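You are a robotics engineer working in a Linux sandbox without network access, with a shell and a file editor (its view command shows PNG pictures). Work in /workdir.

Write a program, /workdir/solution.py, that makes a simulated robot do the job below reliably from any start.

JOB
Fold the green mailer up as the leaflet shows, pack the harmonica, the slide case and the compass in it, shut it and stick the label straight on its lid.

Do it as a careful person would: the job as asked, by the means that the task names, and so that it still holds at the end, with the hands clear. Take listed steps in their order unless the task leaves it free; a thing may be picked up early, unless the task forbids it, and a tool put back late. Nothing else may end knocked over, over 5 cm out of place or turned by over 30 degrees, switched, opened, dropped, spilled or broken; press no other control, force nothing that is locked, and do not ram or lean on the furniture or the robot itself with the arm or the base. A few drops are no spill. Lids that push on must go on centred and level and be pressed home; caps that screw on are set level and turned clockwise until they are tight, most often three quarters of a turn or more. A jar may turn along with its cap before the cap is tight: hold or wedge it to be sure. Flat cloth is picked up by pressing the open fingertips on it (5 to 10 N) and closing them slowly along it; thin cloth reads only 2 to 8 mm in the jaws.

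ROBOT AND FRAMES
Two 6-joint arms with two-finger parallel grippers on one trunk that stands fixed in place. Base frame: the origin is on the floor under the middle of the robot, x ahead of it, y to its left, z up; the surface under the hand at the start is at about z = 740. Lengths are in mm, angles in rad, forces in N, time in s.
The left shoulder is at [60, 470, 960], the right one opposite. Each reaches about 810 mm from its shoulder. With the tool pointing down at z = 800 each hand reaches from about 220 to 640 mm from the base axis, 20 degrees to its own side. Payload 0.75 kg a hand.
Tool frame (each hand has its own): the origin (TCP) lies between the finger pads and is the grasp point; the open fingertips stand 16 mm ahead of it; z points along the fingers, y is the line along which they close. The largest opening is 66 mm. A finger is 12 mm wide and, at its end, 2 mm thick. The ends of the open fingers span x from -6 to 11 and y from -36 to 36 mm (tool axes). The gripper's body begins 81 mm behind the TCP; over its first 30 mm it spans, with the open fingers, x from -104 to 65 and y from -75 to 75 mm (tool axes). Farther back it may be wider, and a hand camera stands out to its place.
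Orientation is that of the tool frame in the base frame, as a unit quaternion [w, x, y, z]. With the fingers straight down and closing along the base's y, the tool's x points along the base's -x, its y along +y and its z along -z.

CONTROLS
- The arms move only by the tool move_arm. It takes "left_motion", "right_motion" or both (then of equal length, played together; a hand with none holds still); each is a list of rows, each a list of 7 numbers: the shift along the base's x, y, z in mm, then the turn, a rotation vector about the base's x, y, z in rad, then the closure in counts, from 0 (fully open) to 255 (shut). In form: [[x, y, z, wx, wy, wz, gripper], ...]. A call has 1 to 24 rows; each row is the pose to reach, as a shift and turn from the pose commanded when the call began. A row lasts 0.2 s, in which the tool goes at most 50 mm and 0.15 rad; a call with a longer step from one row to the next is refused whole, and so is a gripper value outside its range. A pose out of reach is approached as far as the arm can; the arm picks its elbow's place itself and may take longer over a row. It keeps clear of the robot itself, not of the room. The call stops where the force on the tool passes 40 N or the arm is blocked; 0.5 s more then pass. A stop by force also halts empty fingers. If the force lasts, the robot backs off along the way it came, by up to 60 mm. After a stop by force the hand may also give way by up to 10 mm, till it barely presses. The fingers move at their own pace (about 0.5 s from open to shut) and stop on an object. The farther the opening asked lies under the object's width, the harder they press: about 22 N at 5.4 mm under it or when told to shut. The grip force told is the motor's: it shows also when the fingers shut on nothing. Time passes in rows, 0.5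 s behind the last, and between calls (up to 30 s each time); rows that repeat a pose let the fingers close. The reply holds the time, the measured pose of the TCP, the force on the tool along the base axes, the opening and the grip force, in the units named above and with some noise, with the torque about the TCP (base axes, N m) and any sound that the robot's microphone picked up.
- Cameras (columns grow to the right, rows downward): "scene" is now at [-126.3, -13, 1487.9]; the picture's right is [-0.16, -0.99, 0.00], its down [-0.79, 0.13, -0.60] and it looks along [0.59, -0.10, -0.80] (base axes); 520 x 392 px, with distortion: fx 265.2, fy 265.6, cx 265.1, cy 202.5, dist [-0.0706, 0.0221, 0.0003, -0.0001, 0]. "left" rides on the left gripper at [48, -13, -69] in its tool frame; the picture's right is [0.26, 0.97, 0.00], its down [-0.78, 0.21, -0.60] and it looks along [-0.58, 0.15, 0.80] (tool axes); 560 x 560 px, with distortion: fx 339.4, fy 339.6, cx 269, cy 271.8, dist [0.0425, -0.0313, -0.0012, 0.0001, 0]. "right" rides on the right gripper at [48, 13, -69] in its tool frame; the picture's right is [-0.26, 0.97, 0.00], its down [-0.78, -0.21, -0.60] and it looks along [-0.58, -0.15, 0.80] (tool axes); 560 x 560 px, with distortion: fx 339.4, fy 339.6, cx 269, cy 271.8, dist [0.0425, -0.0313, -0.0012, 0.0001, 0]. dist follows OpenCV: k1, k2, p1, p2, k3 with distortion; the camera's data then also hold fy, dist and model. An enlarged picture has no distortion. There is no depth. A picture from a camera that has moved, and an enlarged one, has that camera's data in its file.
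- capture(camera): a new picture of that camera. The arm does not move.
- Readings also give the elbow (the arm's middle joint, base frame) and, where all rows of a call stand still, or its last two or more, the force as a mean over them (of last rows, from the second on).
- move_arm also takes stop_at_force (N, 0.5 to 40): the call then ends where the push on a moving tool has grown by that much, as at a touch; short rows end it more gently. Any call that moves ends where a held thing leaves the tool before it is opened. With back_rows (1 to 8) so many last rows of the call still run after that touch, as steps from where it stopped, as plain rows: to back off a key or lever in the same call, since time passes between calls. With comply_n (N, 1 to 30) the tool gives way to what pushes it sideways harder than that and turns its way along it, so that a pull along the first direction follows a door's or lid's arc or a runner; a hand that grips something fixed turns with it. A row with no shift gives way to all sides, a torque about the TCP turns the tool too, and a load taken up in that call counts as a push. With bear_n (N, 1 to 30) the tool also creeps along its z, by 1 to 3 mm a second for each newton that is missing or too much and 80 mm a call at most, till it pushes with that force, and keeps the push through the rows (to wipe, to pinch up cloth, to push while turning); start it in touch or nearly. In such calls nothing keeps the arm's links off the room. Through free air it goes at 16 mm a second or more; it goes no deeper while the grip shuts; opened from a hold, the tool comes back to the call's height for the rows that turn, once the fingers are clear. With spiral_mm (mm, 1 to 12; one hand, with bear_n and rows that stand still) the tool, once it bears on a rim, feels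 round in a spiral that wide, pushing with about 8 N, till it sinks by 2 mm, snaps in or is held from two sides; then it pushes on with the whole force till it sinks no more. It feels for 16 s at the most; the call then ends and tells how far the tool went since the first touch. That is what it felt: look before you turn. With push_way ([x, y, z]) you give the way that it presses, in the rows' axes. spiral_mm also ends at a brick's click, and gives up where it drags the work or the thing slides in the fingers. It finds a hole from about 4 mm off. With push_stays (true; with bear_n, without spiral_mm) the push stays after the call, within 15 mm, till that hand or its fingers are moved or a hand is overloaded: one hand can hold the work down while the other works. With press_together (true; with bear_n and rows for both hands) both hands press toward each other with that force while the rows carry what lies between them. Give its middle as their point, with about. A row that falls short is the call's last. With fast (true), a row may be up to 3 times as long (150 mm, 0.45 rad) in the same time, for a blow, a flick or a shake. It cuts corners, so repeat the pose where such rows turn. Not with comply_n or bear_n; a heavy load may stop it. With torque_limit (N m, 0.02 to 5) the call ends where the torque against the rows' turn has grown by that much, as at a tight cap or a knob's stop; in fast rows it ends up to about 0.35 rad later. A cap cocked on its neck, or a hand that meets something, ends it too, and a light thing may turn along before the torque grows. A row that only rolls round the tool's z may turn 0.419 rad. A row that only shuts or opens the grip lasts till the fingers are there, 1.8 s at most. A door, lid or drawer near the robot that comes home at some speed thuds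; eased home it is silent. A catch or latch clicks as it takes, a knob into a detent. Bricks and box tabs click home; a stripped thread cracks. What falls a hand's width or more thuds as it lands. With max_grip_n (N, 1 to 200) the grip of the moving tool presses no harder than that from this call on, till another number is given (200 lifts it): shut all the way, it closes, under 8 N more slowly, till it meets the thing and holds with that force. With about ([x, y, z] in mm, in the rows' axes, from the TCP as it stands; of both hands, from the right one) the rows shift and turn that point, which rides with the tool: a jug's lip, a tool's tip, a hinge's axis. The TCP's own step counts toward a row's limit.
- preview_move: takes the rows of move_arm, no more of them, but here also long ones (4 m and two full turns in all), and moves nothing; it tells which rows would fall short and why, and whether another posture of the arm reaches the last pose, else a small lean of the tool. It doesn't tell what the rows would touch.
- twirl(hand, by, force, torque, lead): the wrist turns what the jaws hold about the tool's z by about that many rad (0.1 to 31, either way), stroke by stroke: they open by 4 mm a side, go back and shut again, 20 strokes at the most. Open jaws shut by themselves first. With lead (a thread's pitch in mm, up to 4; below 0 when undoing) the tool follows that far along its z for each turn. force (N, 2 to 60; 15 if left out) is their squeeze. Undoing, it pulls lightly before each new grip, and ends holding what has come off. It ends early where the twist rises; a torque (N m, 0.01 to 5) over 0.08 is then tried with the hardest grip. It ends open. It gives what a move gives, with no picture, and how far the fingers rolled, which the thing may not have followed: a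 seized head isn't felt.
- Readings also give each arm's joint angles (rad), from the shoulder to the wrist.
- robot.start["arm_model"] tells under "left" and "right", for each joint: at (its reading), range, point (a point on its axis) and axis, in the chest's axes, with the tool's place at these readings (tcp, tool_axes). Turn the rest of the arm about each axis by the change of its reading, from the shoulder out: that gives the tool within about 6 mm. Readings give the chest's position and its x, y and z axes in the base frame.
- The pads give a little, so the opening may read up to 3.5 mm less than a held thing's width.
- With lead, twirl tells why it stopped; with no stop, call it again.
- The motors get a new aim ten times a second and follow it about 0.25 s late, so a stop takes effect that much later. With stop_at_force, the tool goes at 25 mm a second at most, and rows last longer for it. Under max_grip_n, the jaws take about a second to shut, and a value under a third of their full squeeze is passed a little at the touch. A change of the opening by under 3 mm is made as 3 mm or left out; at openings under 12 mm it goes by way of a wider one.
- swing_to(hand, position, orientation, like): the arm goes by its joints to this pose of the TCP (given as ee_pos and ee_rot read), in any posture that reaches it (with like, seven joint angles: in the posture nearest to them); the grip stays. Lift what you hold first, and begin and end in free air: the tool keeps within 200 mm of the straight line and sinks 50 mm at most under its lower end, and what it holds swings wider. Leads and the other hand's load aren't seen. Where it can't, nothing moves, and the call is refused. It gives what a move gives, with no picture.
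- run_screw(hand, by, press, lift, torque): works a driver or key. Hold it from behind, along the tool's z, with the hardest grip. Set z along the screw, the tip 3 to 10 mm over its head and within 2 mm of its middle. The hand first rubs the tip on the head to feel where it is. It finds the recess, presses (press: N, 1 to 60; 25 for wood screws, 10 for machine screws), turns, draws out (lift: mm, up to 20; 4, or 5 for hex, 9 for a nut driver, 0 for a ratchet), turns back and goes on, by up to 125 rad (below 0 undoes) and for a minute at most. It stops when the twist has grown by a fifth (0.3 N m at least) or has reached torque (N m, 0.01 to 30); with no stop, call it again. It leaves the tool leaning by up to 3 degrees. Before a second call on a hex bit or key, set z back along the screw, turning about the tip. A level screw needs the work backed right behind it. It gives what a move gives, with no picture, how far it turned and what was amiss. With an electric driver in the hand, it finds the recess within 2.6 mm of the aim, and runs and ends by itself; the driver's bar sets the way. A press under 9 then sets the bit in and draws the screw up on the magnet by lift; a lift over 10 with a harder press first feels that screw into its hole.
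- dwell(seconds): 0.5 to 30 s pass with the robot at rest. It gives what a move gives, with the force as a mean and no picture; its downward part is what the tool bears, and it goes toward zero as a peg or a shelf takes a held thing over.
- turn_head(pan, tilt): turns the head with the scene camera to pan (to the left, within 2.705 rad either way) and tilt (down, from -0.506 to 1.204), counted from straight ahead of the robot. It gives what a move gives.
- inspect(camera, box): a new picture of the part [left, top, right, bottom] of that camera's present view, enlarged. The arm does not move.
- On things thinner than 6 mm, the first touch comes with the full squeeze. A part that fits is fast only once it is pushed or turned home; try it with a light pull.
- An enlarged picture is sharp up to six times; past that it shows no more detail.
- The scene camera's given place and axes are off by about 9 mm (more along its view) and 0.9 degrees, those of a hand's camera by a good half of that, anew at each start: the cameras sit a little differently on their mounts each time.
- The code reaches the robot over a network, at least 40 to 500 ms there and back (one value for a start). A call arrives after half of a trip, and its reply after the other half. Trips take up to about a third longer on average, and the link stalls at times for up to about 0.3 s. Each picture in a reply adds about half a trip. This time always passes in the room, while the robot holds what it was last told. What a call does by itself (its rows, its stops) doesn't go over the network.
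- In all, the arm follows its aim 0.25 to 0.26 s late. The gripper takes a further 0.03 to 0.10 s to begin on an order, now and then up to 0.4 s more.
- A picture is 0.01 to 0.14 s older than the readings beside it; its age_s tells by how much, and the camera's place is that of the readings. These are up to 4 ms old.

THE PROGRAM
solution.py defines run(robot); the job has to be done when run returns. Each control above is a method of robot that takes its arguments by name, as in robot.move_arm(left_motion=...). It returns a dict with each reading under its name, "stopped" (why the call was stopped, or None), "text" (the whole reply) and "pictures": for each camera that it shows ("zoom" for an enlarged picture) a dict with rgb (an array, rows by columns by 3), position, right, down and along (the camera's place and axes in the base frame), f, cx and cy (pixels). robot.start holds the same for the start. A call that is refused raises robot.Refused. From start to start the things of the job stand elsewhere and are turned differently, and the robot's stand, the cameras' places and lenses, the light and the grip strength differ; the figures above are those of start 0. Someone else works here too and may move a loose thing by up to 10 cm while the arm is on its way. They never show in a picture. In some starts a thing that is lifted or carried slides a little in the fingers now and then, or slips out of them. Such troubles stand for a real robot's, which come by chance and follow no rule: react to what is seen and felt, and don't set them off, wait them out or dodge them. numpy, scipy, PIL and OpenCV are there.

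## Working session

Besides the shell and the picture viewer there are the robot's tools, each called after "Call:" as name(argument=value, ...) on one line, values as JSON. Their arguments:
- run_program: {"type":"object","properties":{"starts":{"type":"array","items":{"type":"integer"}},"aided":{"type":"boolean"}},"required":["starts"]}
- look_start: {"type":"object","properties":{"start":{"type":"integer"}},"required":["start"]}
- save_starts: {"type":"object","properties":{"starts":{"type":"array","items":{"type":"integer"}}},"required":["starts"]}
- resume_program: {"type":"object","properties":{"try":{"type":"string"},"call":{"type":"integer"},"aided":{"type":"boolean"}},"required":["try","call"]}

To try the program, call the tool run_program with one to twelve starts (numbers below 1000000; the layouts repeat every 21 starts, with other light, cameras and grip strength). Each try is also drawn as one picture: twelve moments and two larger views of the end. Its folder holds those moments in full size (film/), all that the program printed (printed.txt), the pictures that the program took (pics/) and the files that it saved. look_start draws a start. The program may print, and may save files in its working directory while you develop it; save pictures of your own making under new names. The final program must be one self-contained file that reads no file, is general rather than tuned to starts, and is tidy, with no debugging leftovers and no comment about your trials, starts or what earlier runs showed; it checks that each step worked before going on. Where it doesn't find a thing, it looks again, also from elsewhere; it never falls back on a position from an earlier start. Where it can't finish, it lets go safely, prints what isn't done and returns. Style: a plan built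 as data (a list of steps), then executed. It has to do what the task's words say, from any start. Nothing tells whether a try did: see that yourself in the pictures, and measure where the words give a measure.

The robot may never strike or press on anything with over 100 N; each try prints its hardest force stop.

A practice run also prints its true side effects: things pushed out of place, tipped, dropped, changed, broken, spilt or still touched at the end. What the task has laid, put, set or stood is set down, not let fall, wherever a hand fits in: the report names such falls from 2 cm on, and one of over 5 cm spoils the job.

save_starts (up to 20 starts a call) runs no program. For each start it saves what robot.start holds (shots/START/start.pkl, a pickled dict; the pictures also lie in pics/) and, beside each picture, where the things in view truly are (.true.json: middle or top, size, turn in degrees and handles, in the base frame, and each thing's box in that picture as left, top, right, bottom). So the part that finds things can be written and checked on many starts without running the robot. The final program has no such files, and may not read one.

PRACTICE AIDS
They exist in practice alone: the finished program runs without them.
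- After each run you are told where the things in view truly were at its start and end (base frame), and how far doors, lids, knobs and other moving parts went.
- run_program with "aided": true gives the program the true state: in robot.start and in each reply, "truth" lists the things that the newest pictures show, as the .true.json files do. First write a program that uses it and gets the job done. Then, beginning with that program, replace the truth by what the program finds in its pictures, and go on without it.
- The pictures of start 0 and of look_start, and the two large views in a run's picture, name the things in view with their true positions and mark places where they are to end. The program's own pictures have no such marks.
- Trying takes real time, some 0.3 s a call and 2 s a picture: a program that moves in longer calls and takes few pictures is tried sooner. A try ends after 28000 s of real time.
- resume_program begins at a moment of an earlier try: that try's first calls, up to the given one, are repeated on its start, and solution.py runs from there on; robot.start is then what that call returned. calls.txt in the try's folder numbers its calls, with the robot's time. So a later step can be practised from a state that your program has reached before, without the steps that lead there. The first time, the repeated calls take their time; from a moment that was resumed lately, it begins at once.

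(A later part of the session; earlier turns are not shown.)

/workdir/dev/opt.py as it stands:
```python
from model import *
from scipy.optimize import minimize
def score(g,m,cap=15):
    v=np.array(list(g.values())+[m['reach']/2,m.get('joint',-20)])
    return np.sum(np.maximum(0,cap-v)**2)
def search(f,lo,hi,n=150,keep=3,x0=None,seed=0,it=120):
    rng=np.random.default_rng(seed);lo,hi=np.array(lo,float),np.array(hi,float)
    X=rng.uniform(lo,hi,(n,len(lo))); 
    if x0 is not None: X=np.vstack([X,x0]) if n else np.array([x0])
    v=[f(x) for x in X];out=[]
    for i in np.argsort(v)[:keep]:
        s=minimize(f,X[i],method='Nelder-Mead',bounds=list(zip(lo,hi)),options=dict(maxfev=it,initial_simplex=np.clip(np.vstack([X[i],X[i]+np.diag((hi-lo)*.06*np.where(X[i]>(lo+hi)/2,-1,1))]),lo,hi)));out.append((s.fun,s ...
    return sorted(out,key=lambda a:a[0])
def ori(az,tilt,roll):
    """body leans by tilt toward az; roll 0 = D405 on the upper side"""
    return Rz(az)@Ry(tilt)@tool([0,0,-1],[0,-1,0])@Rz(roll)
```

```bash
cd /workdir; cat dev/core.py; cat dev/geo.py
```

```text
from geo import *
from blank import *
import pickle,os,glob,copy
HANDS=('left','right'); SIDE={'left':1,'right':-1}
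TIP=np.array([2.5,0,16.])
TABLE=740.
np.set_printoptions(precision=1,suppress=True,linewidth=200)
def lagmodel(h,q,s):
    g=grav(h,q)
    mid=np.array([0,.07+.145*g[1],.1*g[2],0,.05,0]); half=np.array([.13,.145*g[1]-.09,.55,.15,.25,.2])
    return np.radians(mid-half*s)
KJ=np.array([100,265,227,60,210,60.])
def give(h,q,F,at=TIP):
    p,R,P,A=fk(h,q,True); return np.cross(A,p+R@at-P)@np.asarray(F,float)/1000/KJ
def ik1(h,p,R,near=None):
    q,d=ik(h,p,R)
    if q is None: raise ValueError('%s out of reach %s %.0f'%(h,p,d))
    if near is None: return q[0]
    return min(q,key=lambda a:np.abs(a-near).sum())
class Rig:
    def __init__(s,robot):
        s.robot=robot; s.log=[]; s.r=dict(robot.start); s.T={}
        s.off={h:np.zeros(6) for h in HANDS}; s.mount={h:np.zeros(6) for h in HANDS}
        s.cmd={h:s.read(h) for h in HANDS}
        s.qd={h:s.q(h) for h in HANDS}; s.dir={h:np.zeros(6) for h in HANDS}; s.trim={h:np.zeros(6) for h in HANDS}
        s.goal={h:s.tip(h) for h in HANDS}
        s.grip={h:int(round(255*(1-min(66,s.r[h+'_width'])/66))) for h in HANDS}
        s.F={h:np.zeros(3) for h in HANDS}
        s.n=0; s.note(robot.start,'start'); s.n=0
    # --- dev
    def note(s,r,tag):
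        s.r={**s.r,**r}; s.n+=1
        for t in r.get('truth',[]) or []: s.T[t['name'].replace('green mailer ','')]={**t,'n':s.n}
        e={k:v for k,v in s.r.items() if k not in('arm_model',)}
        e['tag']=tag; e['cmd']=dict(s.cmd); e['goal']=dict(s.goal); e['n']=s.n; e['tip']={h:s.tip(h) for h in HANDS}
        e['pictures']={k:{a:b for a,b in v.items() if a!='rgb'} for k,v in r.get('pictures',{}).items()}; s.log.append(e)
        e['state']=copy.deepcopy({k:v for k,v in s.__dict__.items() if k not in('robot','log','r')})
        if tag=='move' or tag=='swing':
            extra=[l for l in r['text'].split('\n') if not l.startswith(('time','left_','right_','chest','head','left joints','right joints','stops so far'))]
            if any(extra): print('  [%d]'%s.n,' | '.join(extra)[:250])
        return r
    def save(s): pickle.dump(s.log,open('log.pkl','wb'))
    def mark(s,name):
        st={k:v for k,v in s.__dict__.items() if k not in('robot','log')}
        st['r']={k:v for k,v in s.r.items() if k!='pictures'}
        pickle.dump(st,open('state_%s.pkl'%name,'wb')); print('MARK',name,'call',s.n)
    def restore(s,path):
        s.__dict__.update(pickle.load(open(path,'rb')))
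    def resume(s,run,n):
        e=[e for e in pickle.load(open('/workdir/runs/%s/log.pkl'%run,'rb')) if e['n']==n][-1]
        s.__dict__.update(e['state']); s.r={**{k:v for k,v in e.items() if k!='state'},**s.robot.start}; s.log=[]
    def angles(s):
        ab={'front wall':'F','back wall':'B','left front ear':'lfe','right front ear':'rfe','left back ear':'lbe','right back ear':'rbe','left outer wall':'lo','left wall top':'lt','left inner wall':'li','right outer wall':'ro','right wall top':'rt','right inner wall':'ri','lid':'L','left lid wing':'lw','right lid wing':'rw'}
        t=s.T['green mailer']
        return 'box %d,%d,%d,%d/%d '%(*t['centre'],t['yaw'],t['tilt'])+' '.join('%s=%d%s'%(ab.get(k,k),t['now'],'' if t['n']==s.n else '?') for k,t in s.T.items() if 'now' in t and abs(t['now'])>=1)
    # --- readings
    def read(s,h): return np.array(s.r[h+'_ee_pos']),q2R(s.r[h+'_ee_rot'])
    def q(s,h): return np.delete(s.r[h+'_joint angles'],2)
    def true(s,h):
        q=s.q(h);p0,R0=fk(h,q);p1,R1=fk(h,q+s.off[h]);p,R=s.read(h)
        return p+p1-p0,R1
    def tip(s,h):
        p,R=s.true(h); return p+R@TIP,R
    def err(s,h): return s.tip(h)[0]-s.goal[h][0]
    # --- motion
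    def swing(s,h,p,R,flip=False):
        p=np.array(p,float); q=ik(h,p-R@TIP,R)[0][int(flip)]-s.off[h]; d=np.sign(q-s.q(h))
        pc,Rc=fk(h,q-lagmodel(h,q,d))
        r=s.robot.swing_to(hand=h,position=[float(x) for x in pc],orientation=R2q(Rc),like=[float(x) for x in np.insert(q,2,0)])
        s.cmd[h]=(pc,Rc); s.qd[h]=q; s.dir[h]=d; s.goal[h]=(p,R); s.trim[h]=np.zeros(6); return s.note(r,'swing')
    def send(s,C,**kw):
        """C: hand -> list of commanded (p,R,grip)"""
        out={h:[] for h in C}; last={h:s.cmd[h] for h in C}
        for k in range(len(next(iter(C.values())))):
            m=max(max(np.linalg.norm(C[h][k][0]-last[h][0])/46,np.linalg.norm(logR(C[h][k][1]@last[h][1].T))/.125) for h in C); m=max(1,int(np.ceil(m)))
            for h in C:
                p,R,gr=C[h][k];p0,R0=last[h];d=logR(R@R0.T)
                out[h]+=[(p0+(p-p0)*t,rv(d*t)@R0,gr) for t in np.arange(1,m+1)/m]; last[h]=(p,R)
        n=len(next(iter(out.values())));k=0
        while k<n:
            m=min(24,n-k)
            while any(np.linalg.norm(logR(w[1]@s.cmd[h][1].T))>1.3 for h in out for w in out[h][k:k+m]): m-=1
            a={h+'_motion':[[*map(float,w[0]-s.cmd[h][0]),*map(float,logR(w[1]@s.cmd[h][1].T)),int(w[2])] for w in P[k:k+m]] for h,P in out.items()}
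            r=s.robot.move_arm(**a,**kw)
            for h,P in out.items(): s.cmd[h]=P[k+m-1][:2]; s.grip[h]=P[k+m-1][2]
            s.note(r,'move'); k+=m
            short=[h for h in out if h+' hand out of reach' in r['text']]
            if r['stopped']:
                for h in out: s.cmd[h]=s.read(h)
                raise RuntimeError('stop')
            for h in short: s.cmd[h]=s.read(h)
            if short and 'short by 0.' not in r['text']: raise RuntimeError('short')
        return r
    def follow(s,paths,**kw):
        """paths: hand -> list of true tip poses (p,R[,grip]), one a row"""
        C={}
        for h,P in paths.items():
            C[h]=[]; gr=s.grip[h]
            for w in P:
                q=ik1(h,w[0]-w[1]@TIP,w[1],s.qd[h])-s.off[h]
                if len(w)>3: s.F[h]=np.array(w[3],float)
                q=q+give(h,q,s.F[h])
                s.dir[h]=np.clip(s.dir[h]+(q-s.qd[h])/np.radians(.08),-1,1); s.qd[h]=q; s.trim[h]*=.9
                if len(w)>2: gr=w[2]
                C[h].append((*fk(h,q-lagmodel(h,q,s.dir[h])+s.trim[h]),gr))
            s.goal[h]=(np.array(P[-1][0],float),P[-1][1])
        return s.send(C,**kw)
    def go(s,goals,v=30,w=0.11,hold=0,**kw):
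        """goals: hand -> list of waypoints (p,R[,grip]); straight legs"""
        goals={h:(g if isinstance(g,list) else [g]) for h,g in goals.items()}
        P={h:[] for h in goals}; cur={h:(*s.goal[h],s.grip[h],s.F[h]) for h in goals}
        for k in range(max(len(g) for g in goals.values())):
            G={h:g[min(k,len(g)-1)] for h,g in goals.items()}
            G={h:(np.array(g[0],float),g[1],g[2] if len(g)>2 and g[2] is not None else cur[h][2],np.array(g[3],float) if len(g)>3 else np.zeros(3)) for h,g in G.items()}
            n=max(1,*[int(np.ceil(max(np.linalg.norm(G[h][0]-cur[h][0])/v,np.linalg.norm(logR(G[h][1]@cur[h][1].T))/w,np.linalg.norm(G[h][3]-cur[h][3])/3)-1e-6)) for h in G])
            for h,g in G.items():
                p0,R0,g0,F0=cur[h]; d=logR(g[1]@R0.T)
                P[h]+=[(p0+(g[0]-p0)*t,rv(d*t)@R0,int(round(g0+(g[2]-g0)*t)),F0+(g[3]-F0)*t) for t in np.arange(1,n+1)/n]; cur[h]=g
        for h in P: P[h]+=[P[h][-1]]*hold
        return s.follow(P,**kw)
    def settle(s,hands,tol=1.0,tries=3):
        for _ in range(tries):
            C={}
            for h in hands:
                e=s.err(h)
                if np.linalg.norm(e)<tol: continue
                p,R,P,A=fk(h,s.q(h),True);J=np.cross(A,p+R@TIP-P).T[:,:3]
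                dq=np.zeros(6);dq[:3]=-np.linalg.solve(J.T@J+np.eye(3)*400,J.T@e)
                for j in range(3):
                    if abs(dq[j])*np.linalg.norm(J[:,j])<tol*.4: continue
                    new=np.sign(dq[j])
                    qc=s.q(h)[j]+dq[j]-lagmodel(h,s.qd[h],np.full(6,new))[j]
                    old=s.qd[h][j]-lagmodel(h,s.qd[h],s.dir[h])[j]+s.trim[h][j]
                    if s.dir[h][j]*new>.9: qc=old+dq[j]
                    s.dir[h][j]=new; s.trim[h][j]=qc-s.qd[h][j]+lagmodel(h,s.qd[h],s.dir[h])[j]
                C[h]=[(*fk(h,s.qd[h]-lagmodel(h,s.qd[h],s.dir[h])+s.trim[h]),s.grip[h])]
            if not C: break
            s.send(C)
    # --- cameras
    def cap(s,c): return s.fix(c,s.note(s.robot.capture(camera=c),'cap '+c)['pictures'][c])
    def zoom(s,c,box): return s.fix(c,s.note(s.robot.inspect(camera=c,box=[int(b) for b in box]),'zoom '+c)['pictures']['zoom'])
    def fix(s,c,p):
        if c=='scene': q=moved(p,s.scene_d,np.asarray(p['position'])) if hasattr(s,'scene_d') else p
        else: q=handcam(c,s.q(c),p,np.r_[s.off[c],s.mount[c]])
        s.log[-1]['cam']={k:v for k,v in q.items() if k!='rgb'}
        return q
    def look(s,X,half=170):
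        u=project(s.scene0,X);r=half*s.scene0['f']/np.linalg.norm(X-s.scene0['position'])
        return s.zoom('scene',[u[0]-r,u[1]-r*.75,u[0]+r,u[1]+r*.75])
def handcam(h,q,p,x):
    p0,R0=fk(h,q);p1,R1=fk(h,q+x[:6]);Rc=R0.T@camR(p);pc=R0.T@(p['position']-p0)
    o=dict(p);o['position']=p1+R1@(pc+x[9:12]);o['right'],o['down'],o['along']=(R1@rv(x[6:9])@Rc).T;return o
def find_blank(p):
    """coarse pose of the flat blank from a picture"""
    S=3.;gx,gy=np.meshgrid(np.arange(100,760,S),np.arange(-420,420,S),indexing='ij')
    u=project(p,np.stack([gx,gy,np.full(gx.shape,TABLE+3)],-1)).astype(np.float32)
    m=cv2.remap(greenmask(p['rgb']).astype(np.float32),u[...,0],u[...,1],cv2.INTER_LINEAR)
    best=(-1e9,)
    for yaw in np.radians(np.arange(-180,180,4)):
        k=np.zeros((201,201),np.float32);xy=B2W((0,0,yaw),POLY)[:,:2]/S+100
        cv2.fillPoly(k,[np.int32(xy[:,::-1].round())],1)
        sc=cv2.filter2D(m,-1,k,borderType=cv2.BORDER_CONSTANT);i=np.unravel_index(sc.argmax(),sc.shape)
        if sc[i]>best[0]: best=(sc[i],gx[i],gy[i],yaw,sc[i]/k.sum())
    return np.array(best[1:4]),best[4]
VIEWS=[(20,15,0,60,-80,330),(70,10,-50,0,-40,300),(80,35,40,60,-60,260),(45,0,70,40,-100,330),(90,25,-100,20,-120,260),(60,30,0,-20,-150,220),(30,20,-130,40,-120,300)]
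def calibrate(g):
    pose=g.box; data={h:[] for h in HANDS}
    for h in HANDS:
        sg=SIDE[h]
        for az,tilt,roll,ay,ax,dist in VIEWS:
            R=Rz(-sg*az)@Ry(-tilt)@Rz(sg*roll)@DOWN
            look=R@unit([-0.72,0.18*sg,0.66])*0+R@unit([-0.35,0.1*sg,0.93])
            aim=np.array([pose[0]+ay,pose[1]-sg*ax,TABLE]); p=aim-look*dist-R@[48,0,-69]+R@TIP
            p[0]=max(p[0],290)
            for k in range(30):
                q,d=ik(h,p-R@TIP,R)
                if q is not None and d<585: break
                p=p+unit((SH[h]-p)*[1,1,0])*10
            try: g.swing(h,p,R)
            except g.robot.Refused as e: print(e); continue
            raw=g.note(g.robot.capture(camera=h),'cap '+h)['pictures'][h]; c=g.fix(h,raw)
            f=fitcam(c,pose)
            if f is None or np.median(abs(f['res'][f['ok']]))>.6: print('bad view',h,az); continue
            ok=f['ok']&(abs(f['res'])<1.5)
            idx=np.nonzero(ok)[0]
            data[h].append((g.q(h),raw,PS[idx],f['tgt'][ok],f['n'][ok]))
            pose=solve_cal(g,data,pose)
        g.swing(h,[300,400*sg,1000],DOWN)
    g.box=pose
def solve_cal(g,data,pose):
    def res(x):
        r=[(x[:2]-g.box[:2])/20,[(x[2]-g.box[2])/.03]]
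        for i,h in enumerate(HANDS):
            y=x[3+12*i:15+12*i]
            r.append(y/np.r_[np.radians([.5,.5,.7,2.5,2.5,2.5]),[.008]*3,[3]*3])
            for q,raw,P,t,n in data[h]:
                e=((project(handcam(h,q,raw,y),B2W(x[:3],P))-t)*n).sum(1); r.append(e/1.0*np.sqrt(20/len(e)))
        return np.concatenate(r)
    x0=np.r_[pose,g.off['left'],g.mount['left'],g.off['right'],g.mount['right']]
    s=least_squares(res,x0,x_scale=np.r_[1,1,.003,([.003]*9+[1]*3)*2],max_nfev=8);x=s.x
    for i,h in enumerate(HANDS): g.off[h]=x[3+12*i:9+12*i];g.mount[h]=x[9+12*i:15+12*i]
    g.calcost=s.cost
    return x[:3]
def startup(g):
    g.swing('right',[300,-400,1000],DOWN); g.swing('left',[300,400,1000],DOWN)
    g.note(g.robot.turn_head(pan=0.0,tilt=0.95),'head')
    sc=g.cap('scene'); g.box,score=find_blank(sc); g.scene0={k:v for k,v in sc.items() if k!='rgb'}
    z=g.look(B2W(g.box,np.array([0,70.])),300)
    f=fitcam(z,g.box,prior=(.003,3)); 
    calibrate(g)
    f=fitcam(z,g.box,prior=(.02,10)); g.scene_d=f['d']; g.scene0=moved(g.scene0,f['d'],np.asarray(z['position']))
    tp=truepose(g.T)
    print('box',g.box[:2],np.degrees(g.box[2]).round(2),'true',tp[:2],np.degrees(tp[2]).round(2),'cost',round(g.calcost))
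    for h in HANDS: print(h,np.degrees(g.off[h]),np.degrees(g.mount[h][:3]),g.mount[h][3:])
def W(g,x,y,z=0):
    return B2W(g.box,np.array([x,y],float),TABLE+z)
def BR(g): return rv([0,0,g.box[2]])
def lean(g,h,az,tilt,yaxis):
    """tool whose body leans by tilt toward azimuth az (box frame, 0=+x, 90=+y); tool y nearest to azimuth yaxis"""
    a,t,y=np.radians([az,tilt,yaxis])
    z=-np.array([np.cos(a)*np.sin(t),np.sin(a)*np.sin(t),np.cos(t)])
    return BR(g)@tool(z,[np.cos(y),np.sin(y),0])

def B(g,P):
    return BR(g).T@(np.asarray(P)-[g.box[0],g.box[1],TABLE])
def sync(g):
    """dev: box pose from the truth, plus the calibration's frame shift"""
    T={k:v for k,v in g.T.items() if v['n']==g.n and 'pivot' in v and (k in('front wall','back wall') or 'outer' in k or abs(v['pivot'][2]-741.5)<1)}
    T['green mailer']=g.T['green mailer']
    t=truepose(T) if len(T)>3 else np.r_[g.T['green mailer']['centre'][:2],np.radians(g.T['green mailer']['yaw'])]
    g.box=t+g.shift
def rep(g,tag,hs=HANDS,at=None):
    print(tag,g.angles(),*['| %s %s f%s'%(h[0],B(g,g.tip(h)[0]+(0 if at is None else g.tip(h)[1]@at)),np.array(g.r[h+'_ft_force']).round().astype(int)) for h in hs])
import numpy as np
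from scipy.spatial.transform import Rotation as Ro
def rv(v): return Ro.from_rotvec(np.asarray(v,float)).as_matrix()
def logR(R): return Ro.from_matrix(R).as_rotvec()
def Rx(d): return rv([np.radians(d),0,0])
def Ry(d): return rv([0,np.radians(d),0])
def Rz(d): return rv([0,0,np.radians(d)])
def q2R(q): return Ro.from_quat([q[1],q[2],q[3],q[0]]).as_matrix()
def R2q(R):
    x=Ro.from_matrix(R).as_quat(); return [float(x[3]),float(x[0]),float(x[1]),float(x[2])]
def unit(v): v=np.asarray(v,float); return v/np.linalg.norm(v)
DOWN=np.diag([-1.,1,-1])
SH={'left':np.array([60,470,960.]),'right':np.array([60,-470,960.])}
LO=np.array([-3.05,-1.815,0.035,-3.05,-1.83,-3.05]);HI=np.array([3.05,1.2217,3.1,3.05,2.199,3.05])
def ik(hand,p,R):
    """joint angles (6) with wrist pitch>=0 and the flipped one, plus wrist distance"""
    s=-1 if hand=='left' else 1
    w=np.asarray(p,float)-200*R[:,2]-SH[hand]
    az=np.arctan2(w[1],w[0]); r=np.hypot(w[0],w[1]); d=np.linalg.norm(w)
    a,b=np.hypot(59.55,300),300.; off=np.arctan2(59.55,300)
    if d>a+b: return None,d
    e=np.arccos((d*d-a*a-b*b)/(2*a*b))
    th=np.arctan2(r,w[2])-np.arctan2(b*np.sin(e),a+b*np.cos(e))
    q2=th-off; q3=e+off
    M=(rv([0,0,az])@rv([0,q2+q3,0])).T@R
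    A,B,C=Ro.from_matrix(M).as_euler('ZYZ')
    wrap=lambda x:(x+np.pi)%(2*np.pi)-np.pi
    return [np.array([s*az,q2,q3,s*A,B,s*C]),np.array([s*az,q2,q3,s*wrap(A+np.pi),-B,s*wrap(C+np.pi)])],d
def tool(z,y):
    z=unit(z);y=np.asarray(y,float);y=unit(y-z*(y@z));return np.c_[np.cross(y,z),y,z]
def camR(p): 
    R=np.c_[p['right'],p['down'],p['along']]; u,s,vt=np.linalg.svd(R); return u@vt
def project(p,X):
    X=np.asarray(X,float); c=(X-np.asarray(p['position']))@camR(p)
    x,y=c[...,0]/c[...,2],c[...,1]/c[...,2]
    if 'dist' in p and p['dist'] is not None:
        k1,k2,p1,p2,k3=p['dist']; r=x*x+y*y; f=1+k1*r+k2*r*r+k3*r**3
        x,y=x*f+2*p1*x*y+p2*(r+2*x*x),y*f+p1*(r+2*y*y)+2*p2*x*y
    return np.stack([p['f']*x+p['cx'],p.get('fy',p['f'])*y+p['cy']],-1)
def load(f):
    import json,cv2
    p=json.load(open(f[:-4]+'.json')); p['rgb']=cv2.imread(f)[...,::-1].copy(); return p
def fk(hand,q,full=False):
    s=-1 if hand=='left' else 1
    R=np.eye(3);p=SH[hand].copy();P=[];A=[]
    for qi,ax,l in zip(q,([0,0,s],[0,1,0],[0,1,0],[0,0,s],[0,1,0],[0,0,s]),([0,0,0],[59.55,0,300],[0,0,200],[0,0,100],[0,0,104.7],[0,0,95])):
        P.append(p);A.append(R@ax);R=R@rv(np.array(ax)*qi);p=p+R@l
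    return (p,R,np.array(P),np.array(A)) if full else (p,R)
def grav(hand,q):
    """gravity torque per joint in N m (rough link masses)"""
    p,R,P,A=fk(hand,q,True)
    ms=[(1,.79,P[1]*.3+P[2]*.7),(2,.32,(P[2]+P[3])/2),(3,.41,P[3]*.5+P[4]*.5),(4,.115,P[4]*.5+P[5]*.5),(5,.85,P[5]+R@[-12,0,-5])]
    t=np.zeros(6)
    for j,m,c in ms:
        for i in range(j+1): t[i]+=A[i]@np.cross(c-P[i],[0,0,-9.81*m])/1000
    return t
```

```bash
cd /workdir; cat dev/steps.py; cat solution.py
```

```text
from core import *
from model import frames,on
from opt import ori
Z=np.array([0,0,1.])
def cnt(w): return None if w is None else int(round(255*(1-min(w,66)/66)))
def wp(g,p,R,w=None,F=(0,0,0)): return (W(g,*p),BR(g)@R,cnt(w),BR(g)@np.array(F,float))
def mv(g,h,*way,**kw): return g.go({h:[wp(g,*w) for w in way]},**kw)
def fly(g,h,p,R,flip=False): return g.swing(h,W(g,*p),BR(g)@R,flip)
def here(g,h): return B(g,g.goal[h][0]),BR(g).T@g.goal[h][1]
def shift(g,h,d,w=None,**kw):
    p,R=here(g,h); return mv(g,h,(p+d,R,w),**kw)
def wait(g,t): g.note(g.robot.dwell(seconds=t),'dwell')
def say(g,tag,*hs):
    print(g.n,tag,g.angles(),*['| %s w%.0f/%.0f e%s f%s'%(h[0],g.r[h+'_width'],g.r[h+'_grasp_force'],BR(g).T@g.err(h),(BR(g).T@g.r[h+'_ft_force']).round().astype(int)) for h in hs])
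def park(g,h):
    s=-SIDE[h]; fly(g,h,(s*260,-20,200),ori(90-90*s,25,0))
def hold(g,h,xy,R,force=20,high=90):
    p=np.r_[xy,2.8+6*abs(R[2,0])+2*abs(R[2,1])]
    fly(g,h,p+Z*high,R); mv(g,h,(p+Z*high*.7,R,0),(p+Z*6,R),v=25)
    mv(g,h,(p,R),(p,R,0,-Z*force),v=3)
def unhold(g,h,high=90):
    p,R=here(g,h); mv(g,h,(p,R),(p+Z*high,R),v=25)
def brace(g,h,F): p,R=here(g,h); mv(g,h,(p,R,0,F))
def see(g,h):
    c=g.cap(h); f=fitcam(c,g.box,rads=(12,6,3,3))
    if f is not None: print('cam err deg',np.degrees(f['d'][:3]),'mm',f['d'][3:],'at tip',BR(g).T@(rv(f['d'][:3])@(g.tip(h)[0]-c['position'])+c['position']+f['d'][3:]-g.tip(h)[0]))
def spat(out,lean,flip=1):
    """open gripper leaning outward, lower finger as a spatula, D405 to the back"""
    out=np.array([*out,0.]); t=np.radians(lean); return tool(-out*np.sin(t)-Z*np.cos(t),out*np.sign(out[0])*flip)
def low(R): return -R[:,1]*np.sign(R[2,1])
def edgelift(g,h,hinge,out,r,top,R,push=6,need=1,high=70):
    o=np.array([*out,0.]); c=np.r_[hinge,1.4]; f=R[:,1]*np.sign(R[:,1]@o)*33; side=6*abs(R[2,0])
    def P(th,dr=0,fr=0,ft=0,dn=-1,dz=0):
        t=np.radians(th); e=o*np.cos(t)+Z*np.sin(t); n=Z*np.cos(t)-o*np.sin(t)
        return (c+(r+dr)*e+Z*(dz+side)+dn*n-f,R,66,-fr*e+ft*n)
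    fly(g,h,*P(0,8,dz=high)[:2]); mv(g,h,P(0,8,dz=high*.7),P(0,5,dz=5),v=25); g.settle([h])
    mv(g,h,P(0,3,0,-3),P(0,0,push+1,-3),v=2.5); say(g,'edge',h)
    mv(g,h,*[P(t,0,push,need) for t in np.linspace(0,top,int(top/8)+1)],v=4); say(g,'lift',h)
    return P
def front(g):
    h='right'; R=Ry(10)@Rx(5)@ori(0,0,180)
    hold(g,'left',(-3,19),ori(148,38,150),18); brace(g,'left',(0,-5,-18)); sync(g)
    P=edgelift(g,h,(30,-56.5),(0,-1),58.8,40,R,push=11,need=3)
    brace(g,'left',(0,-2,-18))
    mv(g,h,P(48,-1,4,4,-3),*[P(t,-8,0,4,-3) for t in np.linspace(60,138,9)],v=8); say(g,'top',h); wait(g,18); say(g,'held',h)
    mv(g,h,*[P(t,-6,dn=-3) for t in np.linspace(130,70,5)],v=10); shift(g,h,Z*50); say(g,'rel',h)
    unhold(g,'left')
def corner(th,al,be,w,grip=None,x=86,r=43,F=(0,0,0),dz=0,lag=0):
    Rw,t=frames({'B':th})['B']; a,b=np.radians([al,be])
    R=Rx(-lag)@Rw@tool(-np.array([np.cos(b)*np.cos(a),np.cos(b)*np.sin(a),np.sin(b)]),[0,0,1])
    return Rw@[x,56.5+r,1.4 if w<4 else 0]+t+R@[0,w/2,0]+Z*dz,R,w if grip is None else grip,Rw@F
def back(g):
    h='right'; P=corner
    park(g,h); hold(g,'left',(0,20),ori(258,28,170),18); sync(g)
    E=edgelift(g,h,(95,82),(1,0),53,62,spat((1,0),10,-1)); wait(g,6)
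    mv(g,h,E(62),E(62,12),E(60,40,dz=50),v=12); say(g,'ear',h)
    fly(g,h,*P(0,0,30,66,x=190,r=35,dz=110)[:2],flip=True); sync(g)
    mv(g,h,P(0,0,30,66,x=160,r=35,dz=30),P(0,0,30,66,x=145,r=38,dz=5),v=20); g.settle([h])
    mv(g,h,P(0,0,30,66,x=110,r=40,dz=3),P(4,0,30,66,x=98,F=(-3,0,1)),v=6); say(g,'under',h)
    mv(g,h,P(20,0,28,60,x=96,F=(-2,0,5)),P(65,10,16,45,x=96,F=(-2,0,5)),v=6,w=.06); say(g,'65',h); wait(g,5)
    mv(g,h,P(22,0,22,45,x=100),v=8,w=.08)
    back2(g)
def back2(g):
    h='right'; P=corner; X=82
    mv(g,h,P(22,0,22,45,x=X,r=41),v=8,w=.08); say(g,'in',h)
    mv(g,h,P(45,6,20,40,x=X,F=(0,0,2)),P(60,15,14,35,x=X,F=(0,0,2)),P(75,26,6,28,x=X,F=(0,0,3)),P(85,34,0,22,x=X,F=(0,0,3)),v=6,w=.06); say(g,'85',h); g.look(W(g,60,50,40),150)
    def Q(th,D): return (*P(th,34,-6*(th-85)/60,0,0,x=X,lag=max(0,th-125)*.5)[:3],-Z*D)
    mv(g,h,Q(85,0),hold=4,max_grip_n=22); say(g,'pinch',h)
    mv(g,h,Q(85,8))
    unhold(g,'left',70); say(g,'unhold',h); park(g,'left')
    mv(g,h,*[Q(t,np.interp(t,(120,146),(8,13))) for t in np.linspace(85,146,8)],v=6,w=.06); say(g,'top',h); g.look(W(g,0,0,60),220)
    wait(g,20); say(g,'held',h)
    mv(g,h,*[Q(t,5) for t in np.linspace(140,88,5)],Q(87,0),v=6,w=.06); say(g,'ret',h)
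    mv(g,h,(*Q(87,0)[:2],30),hold=1); p,R=here(g,h); mv(g,h,(p-R[:,2]*90,R)); say(g,'off',h)
def peek(g,tag=''):
    g.look(W(g,0,10,50),200); print(g.n,tag,g.angles())
def drag(g,pose,pts=((-125,-10),(125,-10)),force=8):
    Rs=dict(left=ori(180,25,-90),right=ori(0,25,90)); P={h:np.r_[xy,4] for h,xy in zip(HANDS,pts)}
    for h in HANDS: fly(g,h,P[h]+Z*90,Rs[h])
    g.go({h:[wp(g,P[h]+Z*60,Rs[h],0),wp(g,P[h]+Z*6,Rs[h])] for h in HANDS},v=25)
    g.go({h:[wp(g,P[h],Rs[h]),wp(g,P[h],Rs[h],0,-Z*force)] for h in HANDS},v=3)
    a=g.box.copy(); way={h:[] for h in HANDS}; d=np.array(pose)-a; push=BR(g).T@np.r_[unit(d[:2]),0]*force*.35
    for t in np.linspace(0,1,6):
        g.box=a+d*t
        for h in HANDS: way[h].append(wp(g,P[h],Rs[h],0,-Z*force+push))
    g.go(way,v=8)
    g.go({h:[wp(g,P[h],Rs[h]),wp(g,P[h]+Z*90,Rs[h])] for h in HANDS},v=25); sync(g); say(g,'drag')
M=np.diag([-1.,1,1]); MT=np.diag([1.,-1,1])
def side(s,p,R,w=None,F=(0,0,0)):
    return (np.array(p,float),R,w,np.array(F,float)) if s>0 else (M@p,M@R@MT,w,M@F)
def hands(s): return ('right','left') if s>0 else ('left','right')
def holdin(g,s,force=14):
    p,R,*_=side(s,(-24,9,0),ori(240,20,148)); hold(g,hands(s)[1],p[:2],R,force,110)
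def ear(g,s,sy,top=137):
    h=hands(s)[0]; k='rbe' if sy>0 else 'rfe'
    def P(a,e=36,dn=-4,d=(0,0,0)):
        az=(-14 if sy>0 else 3)+sy*(30 if sy>0 else 17)*(135-a)/145
        return side(s,on({'B':82,'F':83,k:a},k,95+e,sy*(56.5+28),dn)+d,ori(az,55 if sy>0 else 45,0),0)
    fly(g,h,*P(-10,45,-14,(45,0,80))[:2]); mv(g,h,P(-10,45,-14,(35,0,45)),P(-10,42,-14),v=25)
    mv(g,h,*[P(a) for a in np.linspace(0,top,10)],v=9); peek(g,'ear top'); say(g,'',h); wait(g,16)
    mv(g,h,*[P(a) for a in np.linspace(top,80,4)],P(70,36,-14),P(70,36,-14,(45,0,60)),v=14); peek(g,'ear done')
def ears(g,s):
    park(g,hands(s)[0]); holdin(g,s); sync(g); ear(g,s,1); ear(g,s,-1); unhold(g,hands(s)[1],110)
def raise_side(g,s):
    h=hands(s)[0]
    R=side(s,Z,spat((1,0),10,-1))[1]
    E=edgelift(g,h,(s*160,0),(s,0),60.5,80,R,push=5); peek(g); wait(g,8)
    mv(g,h,E(80),E(78,12),E(70,30,dz=30),v=12); peek(g,'inner')
    def P(x,z,lam,w=66,F=(0,0,0),y=-8):
        R=spat((1,0),lam,-1); return side(s,np.array([x,y,z])-low(R)*w/2,R,w,F)
    def arc(th,lam,r=62,F=2):
        t=np.radians(th); return P(98.2+r*np.cos(t)+2*np.sin(t),1.4+r*np.sin(t)-2*np.cos(t),lam,F=(-F*np.sin(t),0,F*np.cos(t)))
    mv(g,h,P(235,60,40),P(215,12,50),v=20); g.settle([h]); mv(g,h,P(172,8,50),arc(10,50,68),v=8); peek(g,'under')
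    mv(g,h,arc(25,50,62),arc(40,48,56),arc(55,44,52),arc(70,38,48),arc(82,35,45),arc(92,35,45,3),v=7); peek(g,'up'); say(g,'',h); wait(g,10)
    mv(g,h,arc(70,38,45),arc(45,48,45,0),P(175,20,52),P(215,34,60),v=12); peek(g,'out')
def roll(g,s):
    h=hands(s)[0]
    def P(x,z,lam,w=66,F=(0,0,0),y=-12,grip=None):
        R=spat((1,0),lam,-1); u=R@[0,1,0]*np.sign(R[0,1]); return side(s,np.array([x,y,z])-u*w/2,R,w if grip is None else grip,F)
    I=(-3,0,0)
    mv(g,h,P(200,32,60),P(140,32,60),P(100,32,60,66,I),v=10); peek(g,'60'); say(g,'',h)
    mv(g,h,P(100,32,48,63,I),P(100,32,35,58,I),v=5,w=.06); peek(g,'35')
    mv(g,h,P(100,32,25,52,I),P(100,32,15,45,I),P(100,32,7,39,I),P(100,31,0,33,I),v=4,w=.05); peek(g,'0'); say(g,'',h)
    mv(g,h,P(100,30,0,22,I),v=2); peek(g,'w22'); say(g,'',h)
    mv(g,h,P(100,30,0,10,I,grip=0),v=2,hold=3,max_grip_n=22); peek(g,'shut'); say(g,'',h)
import sys; sys.path.insert(0,'/workdir/dev')
from steps import *
def run(robot):
    g=Rig(robot); g.resume('033_start11',193)
    try:
        sync(g); park(g,'right'); holdin(g,1); sync(g); raise_side(g,1); roll(g,1)
    finally: g.save()
```

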